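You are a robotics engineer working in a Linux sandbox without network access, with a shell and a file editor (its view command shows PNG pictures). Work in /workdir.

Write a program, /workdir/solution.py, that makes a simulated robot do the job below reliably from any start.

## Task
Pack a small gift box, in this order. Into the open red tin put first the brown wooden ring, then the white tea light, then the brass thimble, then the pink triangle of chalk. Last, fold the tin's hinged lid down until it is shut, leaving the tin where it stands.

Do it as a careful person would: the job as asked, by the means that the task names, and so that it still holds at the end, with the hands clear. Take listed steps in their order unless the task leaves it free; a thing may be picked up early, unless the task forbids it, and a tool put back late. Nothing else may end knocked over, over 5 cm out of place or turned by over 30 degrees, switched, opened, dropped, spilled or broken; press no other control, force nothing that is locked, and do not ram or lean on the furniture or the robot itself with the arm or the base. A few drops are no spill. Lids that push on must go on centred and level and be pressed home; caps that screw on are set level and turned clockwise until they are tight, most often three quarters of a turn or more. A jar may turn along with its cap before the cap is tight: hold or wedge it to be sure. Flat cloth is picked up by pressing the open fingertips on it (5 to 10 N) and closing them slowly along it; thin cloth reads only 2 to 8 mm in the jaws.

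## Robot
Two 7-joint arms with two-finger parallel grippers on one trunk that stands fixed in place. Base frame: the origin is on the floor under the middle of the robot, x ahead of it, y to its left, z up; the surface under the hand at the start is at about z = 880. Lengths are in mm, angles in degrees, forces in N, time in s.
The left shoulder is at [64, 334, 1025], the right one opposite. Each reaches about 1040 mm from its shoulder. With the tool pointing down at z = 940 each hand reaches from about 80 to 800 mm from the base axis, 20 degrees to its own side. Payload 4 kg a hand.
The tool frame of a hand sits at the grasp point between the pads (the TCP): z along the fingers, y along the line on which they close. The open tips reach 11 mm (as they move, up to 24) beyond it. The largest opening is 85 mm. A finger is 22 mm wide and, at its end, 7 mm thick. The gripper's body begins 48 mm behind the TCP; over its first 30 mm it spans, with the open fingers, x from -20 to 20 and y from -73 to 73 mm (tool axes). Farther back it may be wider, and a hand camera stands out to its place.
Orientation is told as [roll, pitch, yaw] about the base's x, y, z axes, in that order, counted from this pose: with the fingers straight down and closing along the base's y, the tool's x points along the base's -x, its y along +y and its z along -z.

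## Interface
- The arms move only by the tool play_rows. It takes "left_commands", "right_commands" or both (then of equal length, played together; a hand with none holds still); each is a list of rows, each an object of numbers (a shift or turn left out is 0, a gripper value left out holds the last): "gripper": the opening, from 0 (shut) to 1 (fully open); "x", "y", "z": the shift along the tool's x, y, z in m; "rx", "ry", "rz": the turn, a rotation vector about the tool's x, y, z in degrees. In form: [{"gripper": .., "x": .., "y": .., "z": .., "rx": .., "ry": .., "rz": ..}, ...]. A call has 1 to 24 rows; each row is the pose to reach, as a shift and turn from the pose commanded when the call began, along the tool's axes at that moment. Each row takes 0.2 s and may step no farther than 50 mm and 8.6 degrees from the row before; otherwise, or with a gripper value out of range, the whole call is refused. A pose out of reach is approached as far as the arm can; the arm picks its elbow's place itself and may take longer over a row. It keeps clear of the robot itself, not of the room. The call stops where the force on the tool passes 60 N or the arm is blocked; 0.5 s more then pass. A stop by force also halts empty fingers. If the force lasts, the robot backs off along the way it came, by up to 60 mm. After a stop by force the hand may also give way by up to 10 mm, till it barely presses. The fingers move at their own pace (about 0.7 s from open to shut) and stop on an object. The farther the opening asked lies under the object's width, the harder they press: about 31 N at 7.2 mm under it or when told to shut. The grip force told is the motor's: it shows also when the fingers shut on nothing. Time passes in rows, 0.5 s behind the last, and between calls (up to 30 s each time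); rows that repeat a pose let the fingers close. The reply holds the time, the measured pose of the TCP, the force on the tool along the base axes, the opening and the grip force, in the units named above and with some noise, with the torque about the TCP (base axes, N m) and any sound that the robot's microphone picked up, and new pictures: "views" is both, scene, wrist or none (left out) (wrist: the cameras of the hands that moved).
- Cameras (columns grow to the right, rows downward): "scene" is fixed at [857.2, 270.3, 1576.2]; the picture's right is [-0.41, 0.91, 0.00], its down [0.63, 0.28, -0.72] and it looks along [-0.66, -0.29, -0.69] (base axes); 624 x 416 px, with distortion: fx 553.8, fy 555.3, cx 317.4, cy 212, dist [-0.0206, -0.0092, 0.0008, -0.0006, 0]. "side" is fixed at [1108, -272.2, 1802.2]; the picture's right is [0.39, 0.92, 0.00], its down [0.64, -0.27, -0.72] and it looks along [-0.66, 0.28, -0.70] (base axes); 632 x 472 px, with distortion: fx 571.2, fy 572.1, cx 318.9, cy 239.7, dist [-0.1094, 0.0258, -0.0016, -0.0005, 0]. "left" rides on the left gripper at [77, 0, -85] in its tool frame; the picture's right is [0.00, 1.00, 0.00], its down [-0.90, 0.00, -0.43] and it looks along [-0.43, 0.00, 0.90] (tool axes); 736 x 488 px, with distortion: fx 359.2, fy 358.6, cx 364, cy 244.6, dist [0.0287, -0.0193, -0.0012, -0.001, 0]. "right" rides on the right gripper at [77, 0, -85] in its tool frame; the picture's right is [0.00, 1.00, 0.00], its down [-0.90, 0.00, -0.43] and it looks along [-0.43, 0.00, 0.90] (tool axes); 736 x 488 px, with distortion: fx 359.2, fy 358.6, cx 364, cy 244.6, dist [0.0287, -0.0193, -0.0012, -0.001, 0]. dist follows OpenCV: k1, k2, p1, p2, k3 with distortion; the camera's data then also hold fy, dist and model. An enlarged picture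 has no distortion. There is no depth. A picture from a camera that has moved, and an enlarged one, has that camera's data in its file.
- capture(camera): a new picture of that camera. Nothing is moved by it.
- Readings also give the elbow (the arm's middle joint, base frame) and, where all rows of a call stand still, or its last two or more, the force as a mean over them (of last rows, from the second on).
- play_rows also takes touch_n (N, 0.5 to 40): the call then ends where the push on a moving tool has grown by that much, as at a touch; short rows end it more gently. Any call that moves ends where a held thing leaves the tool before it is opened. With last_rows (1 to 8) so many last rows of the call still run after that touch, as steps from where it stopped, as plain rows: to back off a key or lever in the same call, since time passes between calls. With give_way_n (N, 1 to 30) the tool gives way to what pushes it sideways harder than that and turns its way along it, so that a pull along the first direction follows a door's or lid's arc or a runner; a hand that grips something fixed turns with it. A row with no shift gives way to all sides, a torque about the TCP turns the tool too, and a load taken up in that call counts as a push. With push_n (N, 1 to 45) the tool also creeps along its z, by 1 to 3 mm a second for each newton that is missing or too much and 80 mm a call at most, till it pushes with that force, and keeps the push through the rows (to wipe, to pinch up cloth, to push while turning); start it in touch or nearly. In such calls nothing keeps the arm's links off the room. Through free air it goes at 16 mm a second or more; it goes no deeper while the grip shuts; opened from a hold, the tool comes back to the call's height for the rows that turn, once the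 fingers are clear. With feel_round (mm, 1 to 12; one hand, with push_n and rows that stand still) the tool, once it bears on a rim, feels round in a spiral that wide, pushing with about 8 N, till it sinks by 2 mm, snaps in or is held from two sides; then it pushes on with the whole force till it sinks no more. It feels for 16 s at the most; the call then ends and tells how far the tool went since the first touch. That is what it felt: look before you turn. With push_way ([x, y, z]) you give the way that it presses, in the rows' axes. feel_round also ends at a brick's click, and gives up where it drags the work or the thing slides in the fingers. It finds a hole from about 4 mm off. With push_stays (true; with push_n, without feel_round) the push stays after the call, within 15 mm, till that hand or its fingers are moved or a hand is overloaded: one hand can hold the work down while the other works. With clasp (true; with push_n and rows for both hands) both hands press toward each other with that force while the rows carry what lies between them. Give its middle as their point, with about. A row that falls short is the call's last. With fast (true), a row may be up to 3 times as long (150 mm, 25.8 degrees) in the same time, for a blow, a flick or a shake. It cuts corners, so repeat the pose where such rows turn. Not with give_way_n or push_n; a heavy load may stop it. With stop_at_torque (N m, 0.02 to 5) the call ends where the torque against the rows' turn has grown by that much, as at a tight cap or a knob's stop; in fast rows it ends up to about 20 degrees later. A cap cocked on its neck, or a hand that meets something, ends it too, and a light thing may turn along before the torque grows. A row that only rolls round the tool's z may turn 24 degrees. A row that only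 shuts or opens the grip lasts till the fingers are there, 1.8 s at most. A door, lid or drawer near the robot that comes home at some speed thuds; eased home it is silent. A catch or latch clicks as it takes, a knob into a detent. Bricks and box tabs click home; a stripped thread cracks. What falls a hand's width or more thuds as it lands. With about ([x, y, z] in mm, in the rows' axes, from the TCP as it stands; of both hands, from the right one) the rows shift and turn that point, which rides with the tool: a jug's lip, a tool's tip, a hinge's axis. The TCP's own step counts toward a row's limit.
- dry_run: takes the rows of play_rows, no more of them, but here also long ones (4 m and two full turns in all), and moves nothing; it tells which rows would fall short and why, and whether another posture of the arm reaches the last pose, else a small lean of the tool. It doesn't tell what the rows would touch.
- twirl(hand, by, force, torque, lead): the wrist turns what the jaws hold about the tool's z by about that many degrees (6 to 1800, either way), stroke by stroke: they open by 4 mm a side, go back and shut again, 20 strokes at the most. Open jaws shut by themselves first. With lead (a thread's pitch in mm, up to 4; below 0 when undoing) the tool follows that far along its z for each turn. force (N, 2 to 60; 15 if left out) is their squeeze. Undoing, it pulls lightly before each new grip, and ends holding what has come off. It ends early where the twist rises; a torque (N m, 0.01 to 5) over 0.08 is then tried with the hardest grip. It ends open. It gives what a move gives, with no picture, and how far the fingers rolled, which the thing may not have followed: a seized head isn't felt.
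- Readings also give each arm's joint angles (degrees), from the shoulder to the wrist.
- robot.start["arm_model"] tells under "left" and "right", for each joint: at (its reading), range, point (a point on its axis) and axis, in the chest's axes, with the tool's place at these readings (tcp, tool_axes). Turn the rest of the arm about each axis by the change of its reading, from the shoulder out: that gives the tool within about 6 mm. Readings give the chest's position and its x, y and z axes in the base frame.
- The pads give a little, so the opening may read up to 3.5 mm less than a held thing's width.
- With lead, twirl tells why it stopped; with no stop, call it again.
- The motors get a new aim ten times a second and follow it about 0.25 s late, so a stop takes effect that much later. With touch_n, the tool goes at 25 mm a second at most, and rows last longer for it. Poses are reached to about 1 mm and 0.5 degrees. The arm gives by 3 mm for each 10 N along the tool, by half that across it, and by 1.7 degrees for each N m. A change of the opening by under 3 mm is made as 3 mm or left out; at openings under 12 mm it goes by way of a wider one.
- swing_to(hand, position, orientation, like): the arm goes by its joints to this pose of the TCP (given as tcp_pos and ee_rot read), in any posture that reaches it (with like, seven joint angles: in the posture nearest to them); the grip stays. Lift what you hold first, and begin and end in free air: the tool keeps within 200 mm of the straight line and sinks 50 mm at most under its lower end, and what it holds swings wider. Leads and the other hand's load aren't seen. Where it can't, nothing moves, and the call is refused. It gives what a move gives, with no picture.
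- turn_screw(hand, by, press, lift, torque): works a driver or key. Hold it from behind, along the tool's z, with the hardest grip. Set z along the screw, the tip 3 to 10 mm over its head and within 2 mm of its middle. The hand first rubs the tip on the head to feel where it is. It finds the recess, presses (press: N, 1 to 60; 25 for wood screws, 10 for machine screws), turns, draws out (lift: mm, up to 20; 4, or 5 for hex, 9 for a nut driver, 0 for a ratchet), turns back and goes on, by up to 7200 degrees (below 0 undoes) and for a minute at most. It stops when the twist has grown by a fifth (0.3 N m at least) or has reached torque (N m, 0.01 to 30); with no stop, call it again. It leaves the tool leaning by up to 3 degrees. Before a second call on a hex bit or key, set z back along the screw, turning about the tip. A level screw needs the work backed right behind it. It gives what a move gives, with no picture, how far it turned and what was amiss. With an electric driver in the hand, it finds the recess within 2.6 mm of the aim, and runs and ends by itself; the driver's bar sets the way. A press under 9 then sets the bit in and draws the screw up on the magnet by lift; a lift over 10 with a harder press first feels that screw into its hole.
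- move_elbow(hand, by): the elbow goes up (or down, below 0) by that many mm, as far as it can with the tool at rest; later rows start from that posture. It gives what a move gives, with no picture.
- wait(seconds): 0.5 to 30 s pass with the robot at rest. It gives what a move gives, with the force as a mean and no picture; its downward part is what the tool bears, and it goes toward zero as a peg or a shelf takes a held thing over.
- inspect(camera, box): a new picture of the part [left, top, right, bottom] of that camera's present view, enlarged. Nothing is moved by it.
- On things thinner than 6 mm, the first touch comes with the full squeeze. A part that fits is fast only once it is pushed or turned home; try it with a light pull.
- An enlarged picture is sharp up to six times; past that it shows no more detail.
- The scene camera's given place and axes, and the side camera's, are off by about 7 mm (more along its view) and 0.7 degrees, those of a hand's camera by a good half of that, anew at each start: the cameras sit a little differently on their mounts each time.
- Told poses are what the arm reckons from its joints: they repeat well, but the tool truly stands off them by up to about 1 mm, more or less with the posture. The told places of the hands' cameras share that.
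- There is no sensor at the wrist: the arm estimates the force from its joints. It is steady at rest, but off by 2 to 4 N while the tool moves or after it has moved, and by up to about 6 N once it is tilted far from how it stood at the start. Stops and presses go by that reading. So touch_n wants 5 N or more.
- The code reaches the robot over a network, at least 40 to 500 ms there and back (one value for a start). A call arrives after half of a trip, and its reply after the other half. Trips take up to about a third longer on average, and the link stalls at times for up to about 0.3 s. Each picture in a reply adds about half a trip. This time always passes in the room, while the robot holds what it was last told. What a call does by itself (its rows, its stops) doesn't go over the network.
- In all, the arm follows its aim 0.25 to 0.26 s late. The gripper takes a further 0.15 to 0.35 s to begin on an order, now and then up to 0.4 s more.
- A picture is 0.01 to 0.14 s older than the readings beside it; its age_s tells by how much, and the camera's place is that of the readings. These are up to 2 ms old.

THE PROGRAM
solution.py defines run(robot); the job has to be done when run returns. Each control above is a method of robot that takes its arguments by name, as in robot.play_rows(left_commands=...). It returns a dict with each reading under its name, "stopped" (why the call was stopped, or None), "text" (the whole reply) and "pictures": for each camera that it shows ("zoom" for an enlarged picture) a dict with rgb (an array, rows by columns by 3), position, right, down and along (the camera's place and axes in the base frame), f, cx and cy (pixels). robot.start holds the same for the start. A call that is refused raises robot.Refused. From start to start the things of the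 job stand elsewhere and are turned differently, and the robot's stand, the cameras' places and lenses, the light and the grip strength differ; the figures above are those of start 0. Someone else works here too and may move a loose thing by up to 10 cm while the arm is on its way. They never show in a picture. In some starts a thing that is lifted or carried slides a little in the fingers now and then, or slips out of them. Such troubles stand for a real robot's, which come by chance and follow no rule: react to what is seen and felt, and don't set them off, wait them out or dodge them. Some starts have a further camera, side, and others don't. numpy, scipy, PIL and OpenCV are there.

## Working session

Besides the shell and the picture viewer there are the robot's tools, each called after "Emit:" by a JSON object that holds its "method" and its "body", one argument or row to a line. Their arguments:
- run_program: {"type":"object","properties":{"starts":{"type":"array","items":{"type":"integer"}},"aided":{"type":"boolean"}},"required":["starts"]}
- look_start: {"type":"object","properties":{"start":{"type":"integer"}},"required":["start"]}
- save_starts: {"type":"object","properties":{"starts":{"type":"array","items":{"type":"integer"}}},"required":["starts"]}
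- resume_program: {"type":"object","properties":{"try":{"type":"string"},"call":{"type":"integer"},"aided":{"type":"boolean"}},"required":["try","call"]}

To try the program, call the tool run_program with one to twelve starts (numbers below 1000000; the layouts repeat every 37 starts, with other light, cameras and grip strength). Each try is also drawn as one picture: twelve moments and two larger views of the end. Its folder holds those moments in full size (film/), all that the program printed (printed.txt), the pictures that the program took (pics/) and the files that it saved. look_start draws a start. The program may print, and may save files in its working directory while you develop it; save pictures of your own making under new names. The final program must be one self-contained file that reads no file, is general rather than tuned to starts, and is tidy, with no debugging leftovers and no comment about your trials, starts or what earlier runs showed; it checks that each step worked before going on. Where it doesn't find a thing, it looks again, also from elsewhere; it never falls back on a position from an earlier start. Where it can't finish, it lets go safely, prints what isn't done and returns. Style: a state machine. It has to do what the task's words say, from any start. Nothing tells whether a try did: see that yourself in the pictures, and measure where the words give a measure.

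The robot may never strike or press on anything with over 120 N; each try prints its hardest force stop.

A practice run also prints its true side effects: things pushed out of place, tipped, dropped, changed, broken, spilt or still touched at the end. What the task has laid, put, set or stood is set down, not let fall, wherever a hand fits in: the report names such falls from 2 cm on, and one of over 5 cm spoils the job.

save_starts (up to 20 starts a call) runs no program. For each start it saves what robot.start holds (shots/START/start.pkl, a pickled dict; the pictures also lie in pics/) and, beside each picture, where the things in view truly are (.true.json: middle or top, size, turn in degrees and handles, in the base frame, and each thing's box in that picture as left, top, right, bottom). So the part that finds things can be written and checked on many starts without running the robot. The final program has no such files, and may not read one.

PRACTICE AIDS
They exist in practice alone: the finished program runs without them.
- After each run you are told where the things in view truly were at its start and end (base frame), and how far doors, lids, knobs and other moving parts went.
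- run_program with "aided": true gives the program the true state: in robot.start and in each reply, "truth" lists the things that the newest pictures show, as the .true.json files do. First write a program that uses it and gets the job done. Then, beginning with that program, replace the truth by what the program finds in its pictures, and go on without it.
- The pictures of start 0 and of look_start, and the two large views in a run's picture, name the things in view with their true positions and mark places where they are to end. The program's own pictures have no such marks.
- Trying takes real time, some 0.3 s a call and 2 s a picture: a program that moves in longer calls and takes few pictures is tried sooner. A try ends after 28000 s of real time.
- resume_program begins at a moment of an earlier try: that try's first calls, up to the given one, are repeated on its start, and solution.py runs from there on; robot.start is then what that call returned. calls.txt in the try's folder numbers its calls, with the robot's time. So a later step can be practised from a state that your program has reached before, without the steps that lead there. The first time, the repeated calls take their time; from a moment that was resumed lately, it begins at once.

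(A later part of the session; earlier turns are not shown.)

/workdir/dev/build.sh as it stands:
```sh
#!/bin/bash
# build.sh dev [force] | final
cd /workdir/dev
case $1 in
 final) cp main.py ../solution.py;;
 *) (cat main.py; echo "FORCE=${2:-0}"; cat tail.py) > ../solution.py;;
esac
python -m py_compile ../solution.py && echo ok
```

```bash
cd /workdir/dev; cp main.py main_v8.py; ./build.sh final; cd ..; cmp solution.py dev/main.py && wc -l solution.py; python -c "
import random; random.seed(20261229); print(random.sample(range(1000,1000000),36))"
```

```text
ok
1410 solution.py
[714484, 695203, 840371, 237602, 966522, 377157, 196825, 693925, 497402, 199737, 714492, 941615, 667707, 593220, 128894, 744729, 33091, 550588, 516328, 187689, 602312, 57449, 708681, 80811, 642084, 388583, 830180, 746707, 484345, 708319, 190284, 706752, 396791, 839201, 444005, 298535]
```

Emit:
{"method": "run_program", "body": {
  "starts": [714484,695203,840371,237602,966522,377157,196825,693925,497402,199737,714492,941615]
}}

```text
start 714484: the program ran to its end; ended at 270 s after 136 calls; force stops 0; side effects: none; picture: runs/047_start714484/film.png
truly, at the start (base frame, mm): cedar ring middle [284.0, 133.0, 885.0], turned -128.0 degrees; red hinged tin top [450.0, 0.0, 884.0], turned -90.0 degrees; tea light middle [469.0, 196.0, 887.0], turned -167.0 degrees; thimble middle [373.0, 175.0, 890.0], turned -70.0 degrees; tailors chalk middle [538.0, 71.0, 883.0], turned 175.0 degrees; red hinged tin lid middle [501.0, 0.0, 988.0], turned to 92.0 degrees (shut 0.0, open 105.0); red hinged tin middle [450.0, 0.0, 910.0], turned -90.0 degrees; striped tea towel middle [449.0, -310.0, 881.0], its own corners [[669.0, -446.0, 881.0], [641.0, -146.0, 881.0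], [239.0, -180.0, 881.0], [268.0, -480.0, 881.0]], 100% lying open
truly, at the end (base frame, mm): cedar ring middle [435.0, 40.0, 889.0], turned 52.0 degrees; red hinged tin top [450.0, 1.0, 884.0], turned -90.0 degrees; tea light middle [466.0, -19.0, 891.0], turned 123.0 degrees; thimble middle [478.0, 29.0, 894.0], turned -160.0 degrees; tailors chalk middle [433.0, -27.0, 887.0], turned -6.0 degrees; red hinged tin lid middle [449.0, 1.0, 943.0], turned to -0.0 degrees (shut 0.0, open 105.0); ironing press plug middle [255.0, -560.0, 928.0], turned 90.0 degrees; striped tea towel middle [449.0, -310.0, 881.0], its own corners [[669.0, -446.0, 881.0], [641.0, -146.0, 881.0], [239.0, -180.0, 881.0], [268.0, -480.0, 881.0]], 100% lying open; ironing press cord middle [497.0, -550.0, 895.0]
truly, parts that move: red hinged tin lid turns from 0 (shut) to 105 (open) degrees: 92 at the start, -0 to 92 on the way, -0 at the end
All four things are in the tin, and its lid is shut.

start 695203: the program ran to its end; ended at 333 s after 179 calls; force stops 0; side effects: none; picture: runs/047_start695203/film.png
truly, at the start (base frame, mm): cedar ring middle [415.0, 66.0, 885.0], turned 152.0 degrees; red hinged tin top [550.0, -50.0, 884.0], turned -90.0 degrees; tea light middle [531.0, 56.0, 887.0], turned 51.0 degrees; thimble middle [449.0, -25.0, 890.0], turned -83.0 degrees; tailors chalk middle [442.0, 164.0, 883.0], turned 119.0 degrees; red hinged tin lid middle [601.0, -50.0, 988.0], turned to 92.0 degrees (shut 0.0, open 105.0); red hinged tin middle [550.0, -50.0, 910.0], turned -90.0 degrees; striped tea towel middle [550.0, -360.0, 881.0], its own corners [[770.0, -496.0, 881.0], [741.0, -196.0, 881.0], [339.0, -230.0, 881.0], [368.0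, -530.0, 881.0]], 100% lying open
truly, at the end (base frame, mm): cedar ring middle [538.0, -10.0, 889.0], turned 18.0 degrees; tea light middle [567.0, -70.0, 891.0], turned 105.0 degrees; thimble middle [576.0, -21.0, 894.0], turned -153.0 degrees; tailors chalk middle [533.0, -73.0, 887.0], turned 0.0 degrees; red hinged tin lid middle [549.0, -48.0, 943.0], turned to -0.0 degrees (shut 0.0, open 105.0); ironing press plug middle [355.0, -610.0, 928.0], turned 90.0 degrees
truly, parts that move: red hinged tin lid turns from 0 (shut) to 105 (open) degrees: 92 at the start, -0 to 92 on the way, -0 at the end
CARRY: the thing slipped out of the fingers
GRASP: the thing slipped out of the fingers
All four things are in the tin, and its lid is shut.

start 840371: the program ran to its end; ended at 296 s after 170 calls; force stops 0; side effects: none; picture: runs/047_start840371/film.png
truly, at the start (base frame, mm): cedar ring middle [359.0, 33.0, 885.0], turned 77.0 degrees; red hinged tin top [550.0, -50.0, 884.0], turned -90.0 degrees; tea light middle [579.0, 61.0, 887.0], turned -83.0 degrees; thimble middle [364.0, -177.0, 890.0], turned -65.0 degrees; tailors chalk middle [517.0, 178.0, 883.0], turned -101.0 degrees; red hinged tin lid middle [601.0, -50.0, 988.0], turned to 92.0 degrees (shut 0.0, open 105.0); red hinged tin middle [550.0, -50.0, 910.0], turned -90.0 degrees; striped tea towel middle [550.0, -360.0, 881.0], its own corners [[770.0, -496.0, 881.0], [741.0, -196.0, 881.0], [339.0, -230.0, 881.0], [368.0, -530.0, 881.0]], 100% lying open
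truly, at the end (base frame, mm): red hinged tin top [550.0, -51.0, 884.0], turned -90.0 degrees; thimble middle [533.0, -47.0, 894.0], turned -136.0 degrees; tailors chalk middle [535.0, -65.0, 904.0], turned -130.0 degrees; red hinged tin lid middle [549.0, -51.0, 943.0], turned to -0.0 degrees (shut 0.0, open 105.0); ironing press plug middle [355.0, -610.0, 928.0], turned 90.0 degrees
truly, parts that move: red hinged tin lid turns from 0 (shut) to 105 (open) degrees: 92 at the start, -0 to 92 on the way, -0 at the end
CARRY: the thing slipped out of the fingers
GRASP: the thing slipped out of the fingers
CHECK_PACKED: the pink chalk is not seen in the tin
Not certain: the pink chalk was let go in the tin, and then seen neither there nor elsewhere.

start 237602: the program ran to its end; ended at 275 s after 148 calls; force stops 0; side effects: none; picture: runs/047_start237602/film.png
truly, at the start (base frame, mm): cedar ring middle [335.0, 17.0, 885.0], turned 56.0 degrees; red hinged tin top [550.0, -50.0, 884.0], turned -90.0 degrees; tea light middle [420.0, 43.0, 887.0], turned 132.0 degrees; thimble middle [363.0, 137.0, 890.0], turned 138.0 degrees; tailors chalk middle [684.0, 100.0, 883.0], turned -87.0 degrees; red hinged tin lid middle [601.0, -50.0, 988.0], turned to 92.0 degrees (shut 0.0, open 105.0); red hinged tin middle [550.0, -50.0, 910.0], turned -90.0 degrees; striped tea towel middle [549.0, -360.0, 881.0], its own corners [[769.0, -496.0, 881.0], [741.0, -196.0, 881.0], [339.0, -230.0, 881.0], [368.0, -530.0, 881.0]], 100% lying open
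truly, at the end (base frame, mm): cedar ring middle [538.0, -14.0, 889.0], turned -98.0 degrees; red hinged tin top [550.0, -50.0, 884.0], turned -90.0 degrees; tea light middle [571.0, -71.0, 891.0], turned 16.0 degrees; thimble middle [581.0, -22.0, 894.0], turned 11.0 degrees; tailors chalk middle [542.0, -88.0, 887.0], turned -118.0 degrees; red hinged tin lid middle [549.0, -50.0, 943.0], turned to -0.0 degrees (shut 0.0, open 105.0); ironing press plug middle [355.0, -610.0, 928.0], turned 90.0 degrees
truly, parts that move: red hinged tin lid turns from 0 (shut) to 105 (open) degrees: 92 at the start, -0 to 92 on the way, -0 at the end
CARRY: the thing slipped out of the fingers
All four things are in the tin, and its lid is shut.

start 966522: the program ran to its end; ended at 238 s after 143 calls; force stops 0; side effects: none; picture: runs/047_start966522/film.png
truly, at the start (base frame, mm): cedar ring middle [422.0, -210.0, 885.0], turned -14.0 degrees; red hinged tin top [500.0, -100.0, 884.0], turned -90.0 degrees; tea light middle [345.0, 119.0, 887.0], turned -54.0 degrees; thimble middle [397.0, 17.0, 890.0], turned 24.0 degrees; tailors chalk middle [311.0, -77.0, 883.0], turned -115.0 degrees; red hinged tin lid middle [551.0, -100.0, 988.0], turned to 92.0 degrees (shut 0.0, open 105.0); red hinged tin middle [500.0, -100.0, 910.0], turned -90.0 degrees; striped tea towel middle [499.0, -410.0, 881.0], its own corners [[719.0, -546.0, 881.0], [691.0, -246.0, 881.0], [289.0, -280.0, 881.0], [318.0, -580.0, 881.0]], 100% lying open
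truly, at the end (base frame, mm): cedar ring middle [484.0, -64.0, 889.0], turned -111.0 degrees; tea light middle [518.0, -119.0, 891.0], turned -172.0 degrees; thimble middle [528.0, -72.0, 894.0], turned -32.0 degrees; tailors chalk middle [492.0, -136.0, 887.0], turned -118.0 degrees; red hinged tin lid middle [499.0, -100.0, 943.0], turned to -0.0 degrees (shut 0.0, open 105.0); ironing press plug middle [305.0, -660.0, 928.0], turned 90.0 degrees; striped tea towel middle [499.0, -410.0, 881.0], its own corners [[719.0, -546.0, 881.0], [691.0, -246.0, 881.0], [289.0, -280.0, 881.0], [318.0, -580.0, 881.0]], 100% lying open
truly, parts that move: red hinged tin lid turns from 0 (shut) to 105 (open) degrees: 92 at the start, -0 to 92 on the way, -0 at the end
All four things are in the tin, and its lid is shut.

start 377157: the program ran to its end; ended at 242 s after 133 calls; force stops 0; side effects: none; picture: runs/047_start377157/film.png
truly, at the start (base frame, mm): cedar ring middle [368.0, -214.0, 885.0], turned 3.0 degrees; red hinged tin top [500.0, -100.0, 884.0], turned -90.0 degrees; tea light middle [285.0, -153.0, 887.0], turned 33.0 degrees; thimble middle [429.0, -106.0, 890.0], turned -118.0 degrees; tailors chalk middle [313.0, -77.0, 883.0], turned -174.0 degrees; red hinged tin lid middle [551.0, -100.0, 988.0], turned to 92.0 degrees (shut 0.0, open 105.0); red hinged tin middle [500.0, -100.0, 910.0], turned -90.0 degrees; striped tea towel middle [499.0, -410.0, 881.0], its own corners [[719.0, -546.0, 881.0], [691.0, -246.0, 881.0], [289.0, -280.0, 881.0], [318.0, -580.0, 881.0]], 100% lying open
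truly, at the end (base frame, mm): cedar ring middle [485.0, -64.0, 889.0], turned -93.0 degrees; tea light middle [518.0, -121.0, 891.0], turned -56.0 degrees; thimble middle [528.0, -72.0, 894.0], turned 165.0 degrees; tailors chalk middle [478.0, -136.0, 887.0], turned 119.0 degrees; red hinged tin lid middle [499.0, -100.0, 943.0], turned to -0.0 degrees (shut 0.0, open 105.0); ironing press plug middle [305.0, -660.0, 928.0], turned 90.0 degrees; striped tea towel middle [499.0, -410.0, 881.0], its own corners [[719.0, -546.0, 881.0], [691.0, -246.0, 881.0], [289.0, -280.0, 881.0], [318.0, -580.0, 881.0]], 100% lying open
truly, parts that move: red hinged tin lid turns from 0 (shut) to 105 (open) degrees: 92 at the start, -0 to 92 on the way, -0 at the end
All four things are in the tin, and its lid is shut.

start 196825: the program ran to its end; ended at 274 s after 155 calls; force stops 0; side effects: none; picture: runs/047_start196825/film.png
truly, at the start (base frame, mm): cedar ring middle [350.0, -55.0, 885.0], turned 37.0 degrees; red hinged tin top [450.0, 0.0, 884.0], turned -90.0 degrees; tea light middle [251.0, -83.0, 887.0], turned 43.0 degrees; thimble middle [328.0, 212.0, 890.0], turned -55.0 degrees; tailors chalk middle [506.0, 131.0, 883.0], turned 85.0 degrees; red hinged tin lid middle [501.0, 0.0, 988.0], turned to 92.0 degrees (shut 0.0, open 105.0); striped tea towel middle [449.0, -310.0, 881.0], its own corners [[669.0, -446.0, 881.0], [641.0, -146.0, 881.0], [239.0, -180.0, 881.0], [268.0, -480.0, 881.0]], 100% lying open; red hinged tin middle [450.0, 0.0, 910.0], turned -90.0 degrees; folded hand towel middle [788.0, -277.0, 966.0], its own corners [[709.0, -388.0, 985.0], [685.0, -378.0, 978.0], [881.0, -381.0, 963.0],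 [863.0, -385.0, 971.0]], 19% lying open; folded hand towel middle [787.0, -273.0, 932.0], turned 90.0 degrees; ironing press cord middle [497.0, -550.0, 895.0]
truly, at the end (base frame, mm): cedar ring middle [433.0, 39.0, 889.0], turned -119.0 degrees; tea light middle [466.0, -22.0, 891.0], turned -47.0 degrees; thimble middle [474.0, 29.0, 892.0], turned -15.0 degrees; tailors chalk middle [439.0, 21.0, 897.0], turned -118.0 degrees; red hinged tin lid middle [449.0, 1.0, 943.0], turned to -0.0 degrees (shut 0.0, open 105.0); ironing press plug middle [255.0, -560.0, 928.0], turned 90.0 degrees; striped tea towel middle [449.0, -310.0, 881.0], its own corners [[669.0, -446.0, 881.0], [641.0, -146.0, 881.0], [239.0, -180.0, 881.0], [268.0, -480.0, 881.0]], 100% lying open; ironing press cord middle [497.0, -550.0, 895.0]
truly, parts that move: red hinged tin lid turns from 0 (shut) to 105 (open) degrees: 92 at the start, -0 to 92 on the way, -0 at the end
CARRY: the thing slipped out of the fingers
All four things are in the tin, and its lid is shut.

start 693925: the program ran to its end; ended at 292 s after 147 calls; force stops 0; side effects: none; picture: runs/047_start693925/film.png
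truly, at the start (base frame, mm): cedar ring middle [359.0, 33.0, 885.0], turned 77.0 degrees; red hinged tin top [550.0, -50.0, 884.0], turned -90.0 degrees; tea light middle [579.0, 61.0, 887.0], turned -83.0 degrees; thimble middle [364.0, -177.0, 890.0], turned -65.0 degrees; tailors chalk middle [517.0, 178.0, 883.0], turned -101.0 degrees; red hinged tin lid middle [601.0, -50.0, 988.0], turned to 92.0 degrees (shut 0.0, open 105.0); red hinged tin middle [550.0, -50.0, 910.0], turned -90.0 degrees; striped tea towel middle [549.0, -360.0, 881.0], its own corners [[769.0, -496.0, 881.0], [741.0, -196.0, 881.0], [339.0, -230.0, 881.0], [368.0, -530.0, 881.0]], 100% lying open
truly, at the end (base frame, mm): cedar ring middle [538.0, -14.0, 889.0], turned -60.0 degrees; tea light middle [567.0, -71.0, 891.0], turned 47.0 degrees; thimble middle [577.0, -21.0, 894.0], turned -135.0 degrees; tailors chalk middle [540.0, -87.0, 887.0], turned -118.0 degrees; red hinged tin lid middle [549.0, -50.0, 943.0], turned to -0.0 degrees (shut 0.0, open 105.0); ironing press plug middle [355.0, -610.0, 928.0], turned 90.0 degrees
truly, parts that move: red hinged tin lid turns from 0 (shut) to 105 (open) degrees: 92 at the start, -0 to 92 on the way, -0 at the end
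All four things are in the tin, and its lid is shut.

start 497402: the program ran to its end; ended at 250 s after 138 calls; force stops 0; side effects: none; picture: runs/047_start497402/film.png
truly, at the start (base frame, mm): cedar ring middle [374.0, -36.0, 885.0], turned 143.0 degrees; red hinged tin top [500.0, -50.0, 884.0], turned -90.0 degrees; tea light middle [307.0, 118.0, 887.0], turned 78.0 degrees; thimble middle [293.0, 73.0, 890.0], turned -86.0 degrees; tailors chalk middle [513.0, 154.0, 883.0], turned -150.0 degrees; red hinged tin lid middle [551.0, -50.0, 988.0], turned to 92.0 degrees (shut 0.0, open 105.0); red hinged tin middle [500.0, -50.0, 910.0], turned -90.0 degrees; striped tea towel middle [499.0, -360.0, 881.0], its own corners [[719.0, -496.0, 881.0], [691.0, -196.0, 881.0], [289.0, -230.0, 881.0], [318.0, -530.0, 881.0]], 100% lying open
truly, at the end (base frame, mm): cedar ring middle [488.0, -12.0, 889.0], turned -60.0 degrees; tea light middle [518.0, -70.0, 891.0], turned -33.0 degrees; thimble middle [527.0, -22.0, 894.0], turned 142.0 degrees; tailors chalk middle [478.0, -84.0, 887.0], turned 118.0 degrees; red hinged tin lid middle [499.0, -50.0, 943.0], turned to -0.0 degrees (shut 0.0, open 105.0); ironing press plug middle [305.0, -610.0, 928.0], turned 90.0 degrees; striped tea towel middle [499.0, -360.0, 881.0], its own corners [[719.0, -496.0, 881.0], [691.0, -196.0, 881.0], [289.0, -230.0, 881.0], [318.0, -530.0, 881.0]], 100% lying open
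truly, parts that move: red hinged tin lid turns from 0 (shut) to 105 (open) degrees: 92 at the start, -0 to 92 on the way, -0 at the end
All four things are in the tin, and its lid is shut.

start 199737: the program ran to its end; ended at 252 s after 134 calls; force stops 0; side effects: none; picture: runs/047_start199737/film.png
truly, at the start (base frame, mm): cedar ring middle [374.0, -36.0, 885.0], turned 143.0 degrees; red hinged tin top [500.0, -50.0, 884.0], turned -90.0 degrees; tea light middle [307.0, 118.0, 887.0], turned 78.0 degrees; thimble middle [293.0, 73.0, 890.0], turned -86.0 degrees; tailors chalk middle [513.0, 154.0, 883.0], turned -150.0 degrees; red hinged tin lid middle [551.0, -50.0, 988.0], turned to 92.0 degrees (shut 0.0, open 105.0); red hinged tin middle [500.0, -50.0, 910.0], turned -90.0 degrees; striped tea towel middle [500.0, -360.0, 881.0], its own corners [[720.0, -496.0, 881.0], [691.0, -196.0, 881.0], [289.0, -230.0, 881.0], [318.0, -530.0, 881.0]], 100% lying open
truly, at the end (base frame, mm): cedar ring middle [484.0, -15.0, 889.0], turned -19.0 degrees; tea light middle [517.0, -71.0, 891.0], turned -34.0 degrees; thimble middle [528.0, -21.0, 894.0], turned 145.0 degrees; tailors chalk middle [480.0, -87.0, 887.0], turned 121.0 degrees; red hinged tin lid middle [499.0, -50.0, 943.0], turned to -0.0 degrees (shut 0.0, open 105.0); ironing press plug middle [305.0, -610.0, 928.0], turned 90.0 degrees; striped tea towel middle [500.0, -360.0, 881.0], its own corners [[720.0, -496.0, 881.0], [691.0, -196.0, 881.0], [289.0, -230.0, 881.0], [318.0, -530.0, 881.0]], 100% lying open
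truly, parts that move: red hinged tin lid turns from 0 (shut) to 105 (open) degrees: 92 at the start, -0 to 92 on the way, -0 at the end
All four things are in the tin, and its lid is shut.

start 714492: the program ran to its end; ended at 324 s after 159 calls; force stops 0; side effects: none; picture: runs/047_start714492/film.png
truly, at the start (base frame, mm): cedar ring middle [350.0, -55.0, 885.0], turned 37.0 degrees; red hinged tin top [450.0, 0.0, 884.0], turned -90.0 degrees; tea light middle [251.0, -83.0, 887.0], turned 43.0 degrees; thimble middle [328.0, 212.0, 890.0], turned -55.0 degrees; tailors chalk middle [506.0, 132.0, 883.0], turned 85.0 degrees; red hinged tin lid middle [501.0, 0.0, 988.0], turned to 92.0 degrees (shut 0.0, open 105.0); red hinged tin middle [450.0, 0.0, 910.0], turned -90.0 degrees; striped tea towel middle [450.0, -310.0, 881.0], its own corners [[670.0, -446.0, 881.0], [641.0, -146.0, 881.0], [239.0, -180.0, 881.0], [268.0, -480.0, 881.0]], 100% lying open; folded hand towel middle [788.0, -277.0, 966.0], its own corners [[709.0, -388.0, 985.0], [685.0, -377.0, 978.0], [881.0, -380.0, 963.0], [863.0, -385.0, 971.0]], 19% lying open; folded hand towel middle [787.0, -272.0, 932.0], turned 90.0 degrees
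truly, at the end (base frame, mm): cedar ring middle [433.0, 38.0, 889.0], turned -117.0 degrees; red hinged tin top [450.0, 0.0, 884.0], turned -90.0 degrees; tea light middle [468.0, -19.0, 891.0], turned -45.0 degrees; thimble middle [478.0, 30.0, 894.0], turned 173.0 degrees; tailors chalk middle [446.0, -37.0, 887.0], turned -118.0 degrees; red hinged tin lid middle [449.0, 0.0, 943.0], turned to -0.0 degrees (shut 0.0, open 105.0); ironing press plug middle [255.0, -560.0, 928.0], turned 90.0 degrees; striped tea towel middle [450.0, -310.0, 881.0], its own corners [[670.0, -446.0, 881.0], [641.0, -146.0, 881.0], [239.0, -180.0, 881.0], [268.0, -480.0, 881.0]], 100% lying open; ironing press cord middle [497.0, -550.0, 895.0]
truly, parts that move: red hinged tin lid turns from 0 (shut) to 105 (open) degrees: 92 at the start, -0 to 92 on the way, -0 at the end
CARRY: the thing slipped out of the fingers
All four things are in the tin, and its lid is shut.

start 941615: the program ran to its end; ended at 226 s after 132 calls; force stops 0; side effects: none; picture: runs/047_start941615/film.png
truly, at the start (base frame, mm): cedar ring middle [452.0, -114.0, 885.0], turned -105.0 degrees; red hinged tin top [500.0, 0.0, 884.0], turned -90.0 degrees; tea light middle [350.0, 38.0, 887.0], turned 58.0 degrees; thimble middle [366.0, -120.0, 890.0], turned -16.0 degrees; tailors chalk middle [385.0, 205.0, 883.0], turned -136.0 degrees; red hinged tin lid middle [551.0, 0.0, 988.0], turned to 92.0 degrees (shut 0.0, open 105.0); red hinged tin middle [500.0, 0.0, 910.0], turned -90.0 degrees; striped tea towel middle [500.0, -310.0, 881.0], its own corners [[720.0, -446.0, 881.0], [691.0, -146.0, 881.0], [289.0, -180.0, 881.0], [318.0, -480.0, 881.0]],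 100% lying open
truly, at the end (base frame, mm): cedar ring middle [488.0, 37.0, 889.0], turned 145.0 degrees; red hinged tin top [500.0, 1.0, 884.0], turned -90.0 degrees; tea light middle [517.0, -19.0, 891.0], turned -33.0 degrees; thimble middle [529.0, 30.0, 894.0], turned -149.0 degrees; tailors chalk middle [478.0, -33.0, 887.0], turned 120.0 degrees; red hinged tin lid middle [499.0, 1.0, 943.0], turned to -0.0 degrees (shut 0.0, open 105.0); ironing press plug middle [305.0, -560.0, 928.0], turned 90.0 degrees; striped tea towel middle [500.0, -310.0, 881.0], its own corners [[720.0, -446.0, 881.0], [691.0, -146.0, 881.0], [289.0, -180.0, 881.0], [318.0, -480.0, 881.0]], 100% lying open
truly, parts that move: red hinged tin lid turns from 0 (shut) to 105 (open) degrees: 92 at the start, -0 to 92 on the way, -0 at the end
All four things are in the tin, and its lid is shut.
```

```bash
cd /workdir; ls runs | tail -15; ls runs/047_start840371 runs/047_start840371/pics | head -120; cat runs/047_start840371/printed.txt; diff solution.py dev/main.py && echo same
```

```text
046_start334
046_start351
046_start937232
047_start196825
047_start199737
047_start237602
047_start377157
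047_start497402
047_start693925
047_start695203
047_start714484
047_start714492
047_start840371
047_start941615
047_start966522
runs/047_start840371:
calls.txt
film
film.png
pics
printed.txt
solution.py

runs/047_start840371/pics:
000_left.json
000_left.png
000_right.json
000_right.png
000_scene.json
000_scene.png
000_side.json
000_side.png
003_left.json
003_left.png
006_left.json
006_left.png
008_left.json
008_left.png
011_left.json
011_left.png
013_left.json
013_left.png
016_left.json
016_left.png
018_left.json
018_left.png
022_left.json
022_left.png
028_left.json
028_left.png
039_left.json
039_left.png
042_left.json
042_left.png
044_left.json
044_left.png
046_left.json
046_left.png
052_left.json
052_left.png
058_left.json
058_left.png
067_left.json
067_left.png
079_left.json
079_left.png
081_left.json
081_left.png
083_left.json
083_left.png
087_left.json
087_left.png
093_left.json
093_left.png
098_left.json
098_left.png
107_left.json
107_left.png
109_left.json
109_left.png
112_left.json
112_left.png
115_left.json
115_left.png
117_left.json
117_left.png
120_left.json
120_left.png
122_left.json
122_left.png
128_left.json
128_left.png
135_left.json
135_left.png
137_left.json
137_left.png
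139_left.json
139_left.png
143_left.json
143_left.png
148_left.json
148_left.png
153_left.json
153_left.png
162_left.json
162_left.png
164_left.json
164_left.png
166_left.json
166_left.png
168_left.json
168_left.png
169_scene.json
169_scene.png
170_side.json
170_side.png
171_scene.json
171_scene.png
172_side.json
172_side.png
175_left.json
175_left.png
177_left.json
177_left.png
179_left.json
179_left.png
181_left.json
181_left.png
184_left.json
184_left.png
186_left.json
186_left.png
188_left.json
188_left.png
201_left.json
CARRY: the thing slipped out of the fingers
GRASP: the thing slipped out of the fingers
CHECK_PACKED: the pink chalk is not seen in the tin
Not certain: the pink chalk was let go in the tin, and then seen neither there nor elsewhere.
same
```

View /workdir/runs/047_start840371/film.png

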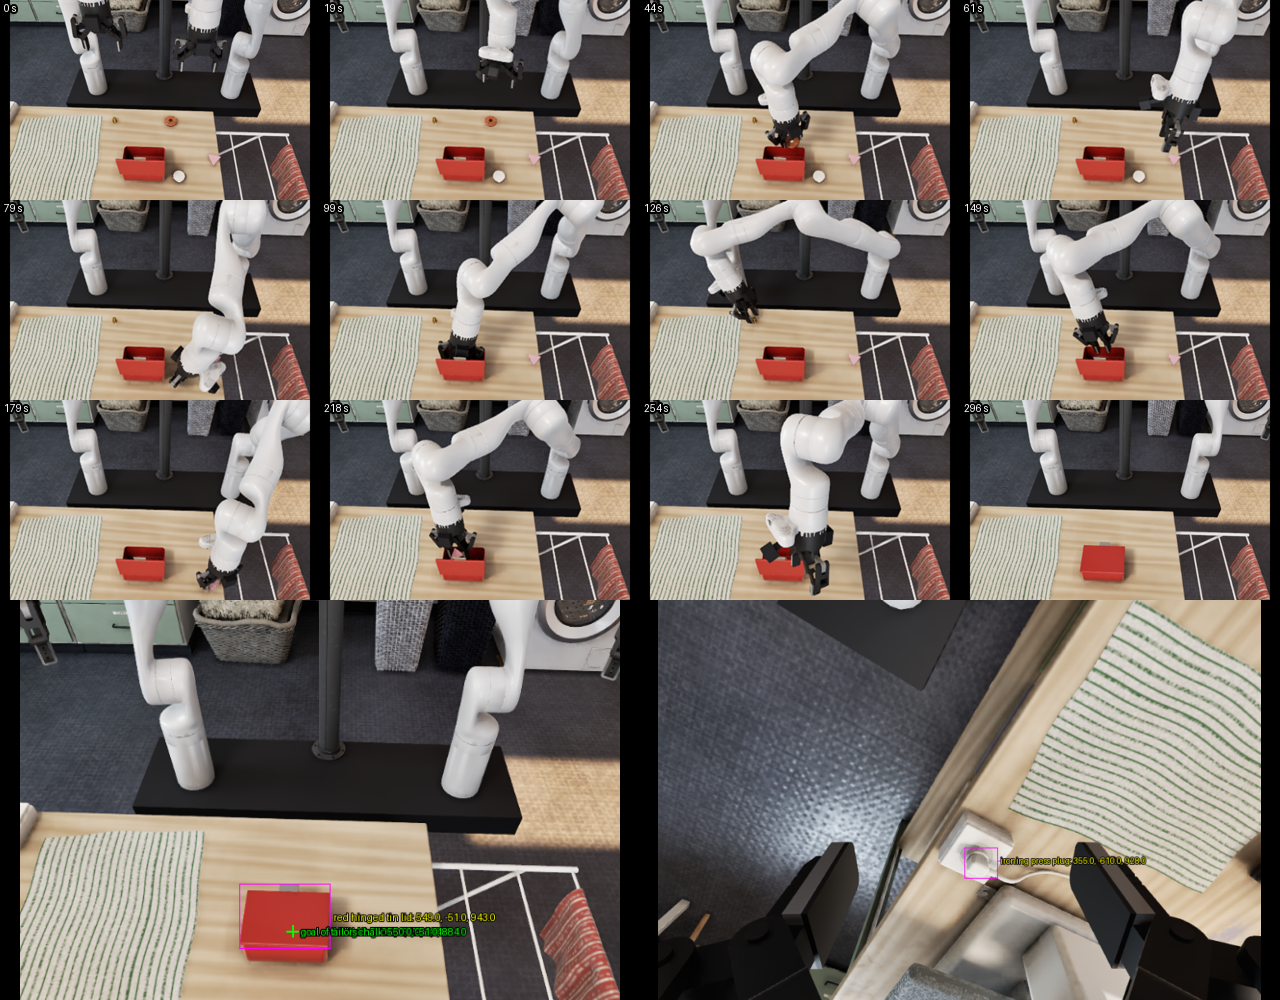

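```bash
cd /workdir; cat runs/047_start840371/calls.txt | cut -c1-150 | sed -n 1,260p | awk 'NR>=150'; ls runs/047_start840371/pics | grep png | tail -20; ls runs/047_start840371/film
```

```text
150 252.0 s play_rows
151 252.2 s capture
152 254.1 s play_rows
153 254.3 s capture
154 256.9 s play_rows
155 257.1 s capture
156 259.6 s play_rows
157 259.8 s capture
158 262.1 s play_rows
159 267.3 s play_rows
160 270.0 s play_rows
161 275.1 s play_rows
162 278.8 s play_rows
163 281.2 s play_rows
164 284.6 s play_rows
165 286.2 s play_rows
166 288.1 s play_rows
167 289.6 s play_rows
168 289.8 s capture
169 291.1 s play_rows
170 296.2 s play_rows
139_left.png
143_left.png
148_left.png
153_left.png
162_left.png
164_left.png
166_left.png
168_left.png
169_scene.png
170_side.png
171_scene.png
172_side.png
175_left.png
177_left.png
179_left.png
181_left.png
184_left.png
186_left.png
188_left.png
201_left.png
00_0s.png
01_19s.png
02_44s.png
03_61s.png
04_79s.png
05_99s.png
06_126s.png
07_149s.png
08_179s.png
09_218s.png
10_254s.png
11_296s.png
```

```bash
cd /workdir; python3 - <<'E'
from PIL import Image, ImageDraw
import glob
ns=['137','139','162','164','166','168','175','184','186']
W=Image.new('RGB',(3*490,3*325))
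for i,n in enumerate(ns):
    im=Image.open(f'runs/047_start840371/pics/{n}_left.png').convert('RGB').resize((490,325))
    ImageDraw.Draw(im).text((5,5),n,fill=(255,255,0))
    W.paste(im,((i%3)*490,(i//3)*325))
W.save('/tmp/m840371.png')
E
```

```text
(no output)
```

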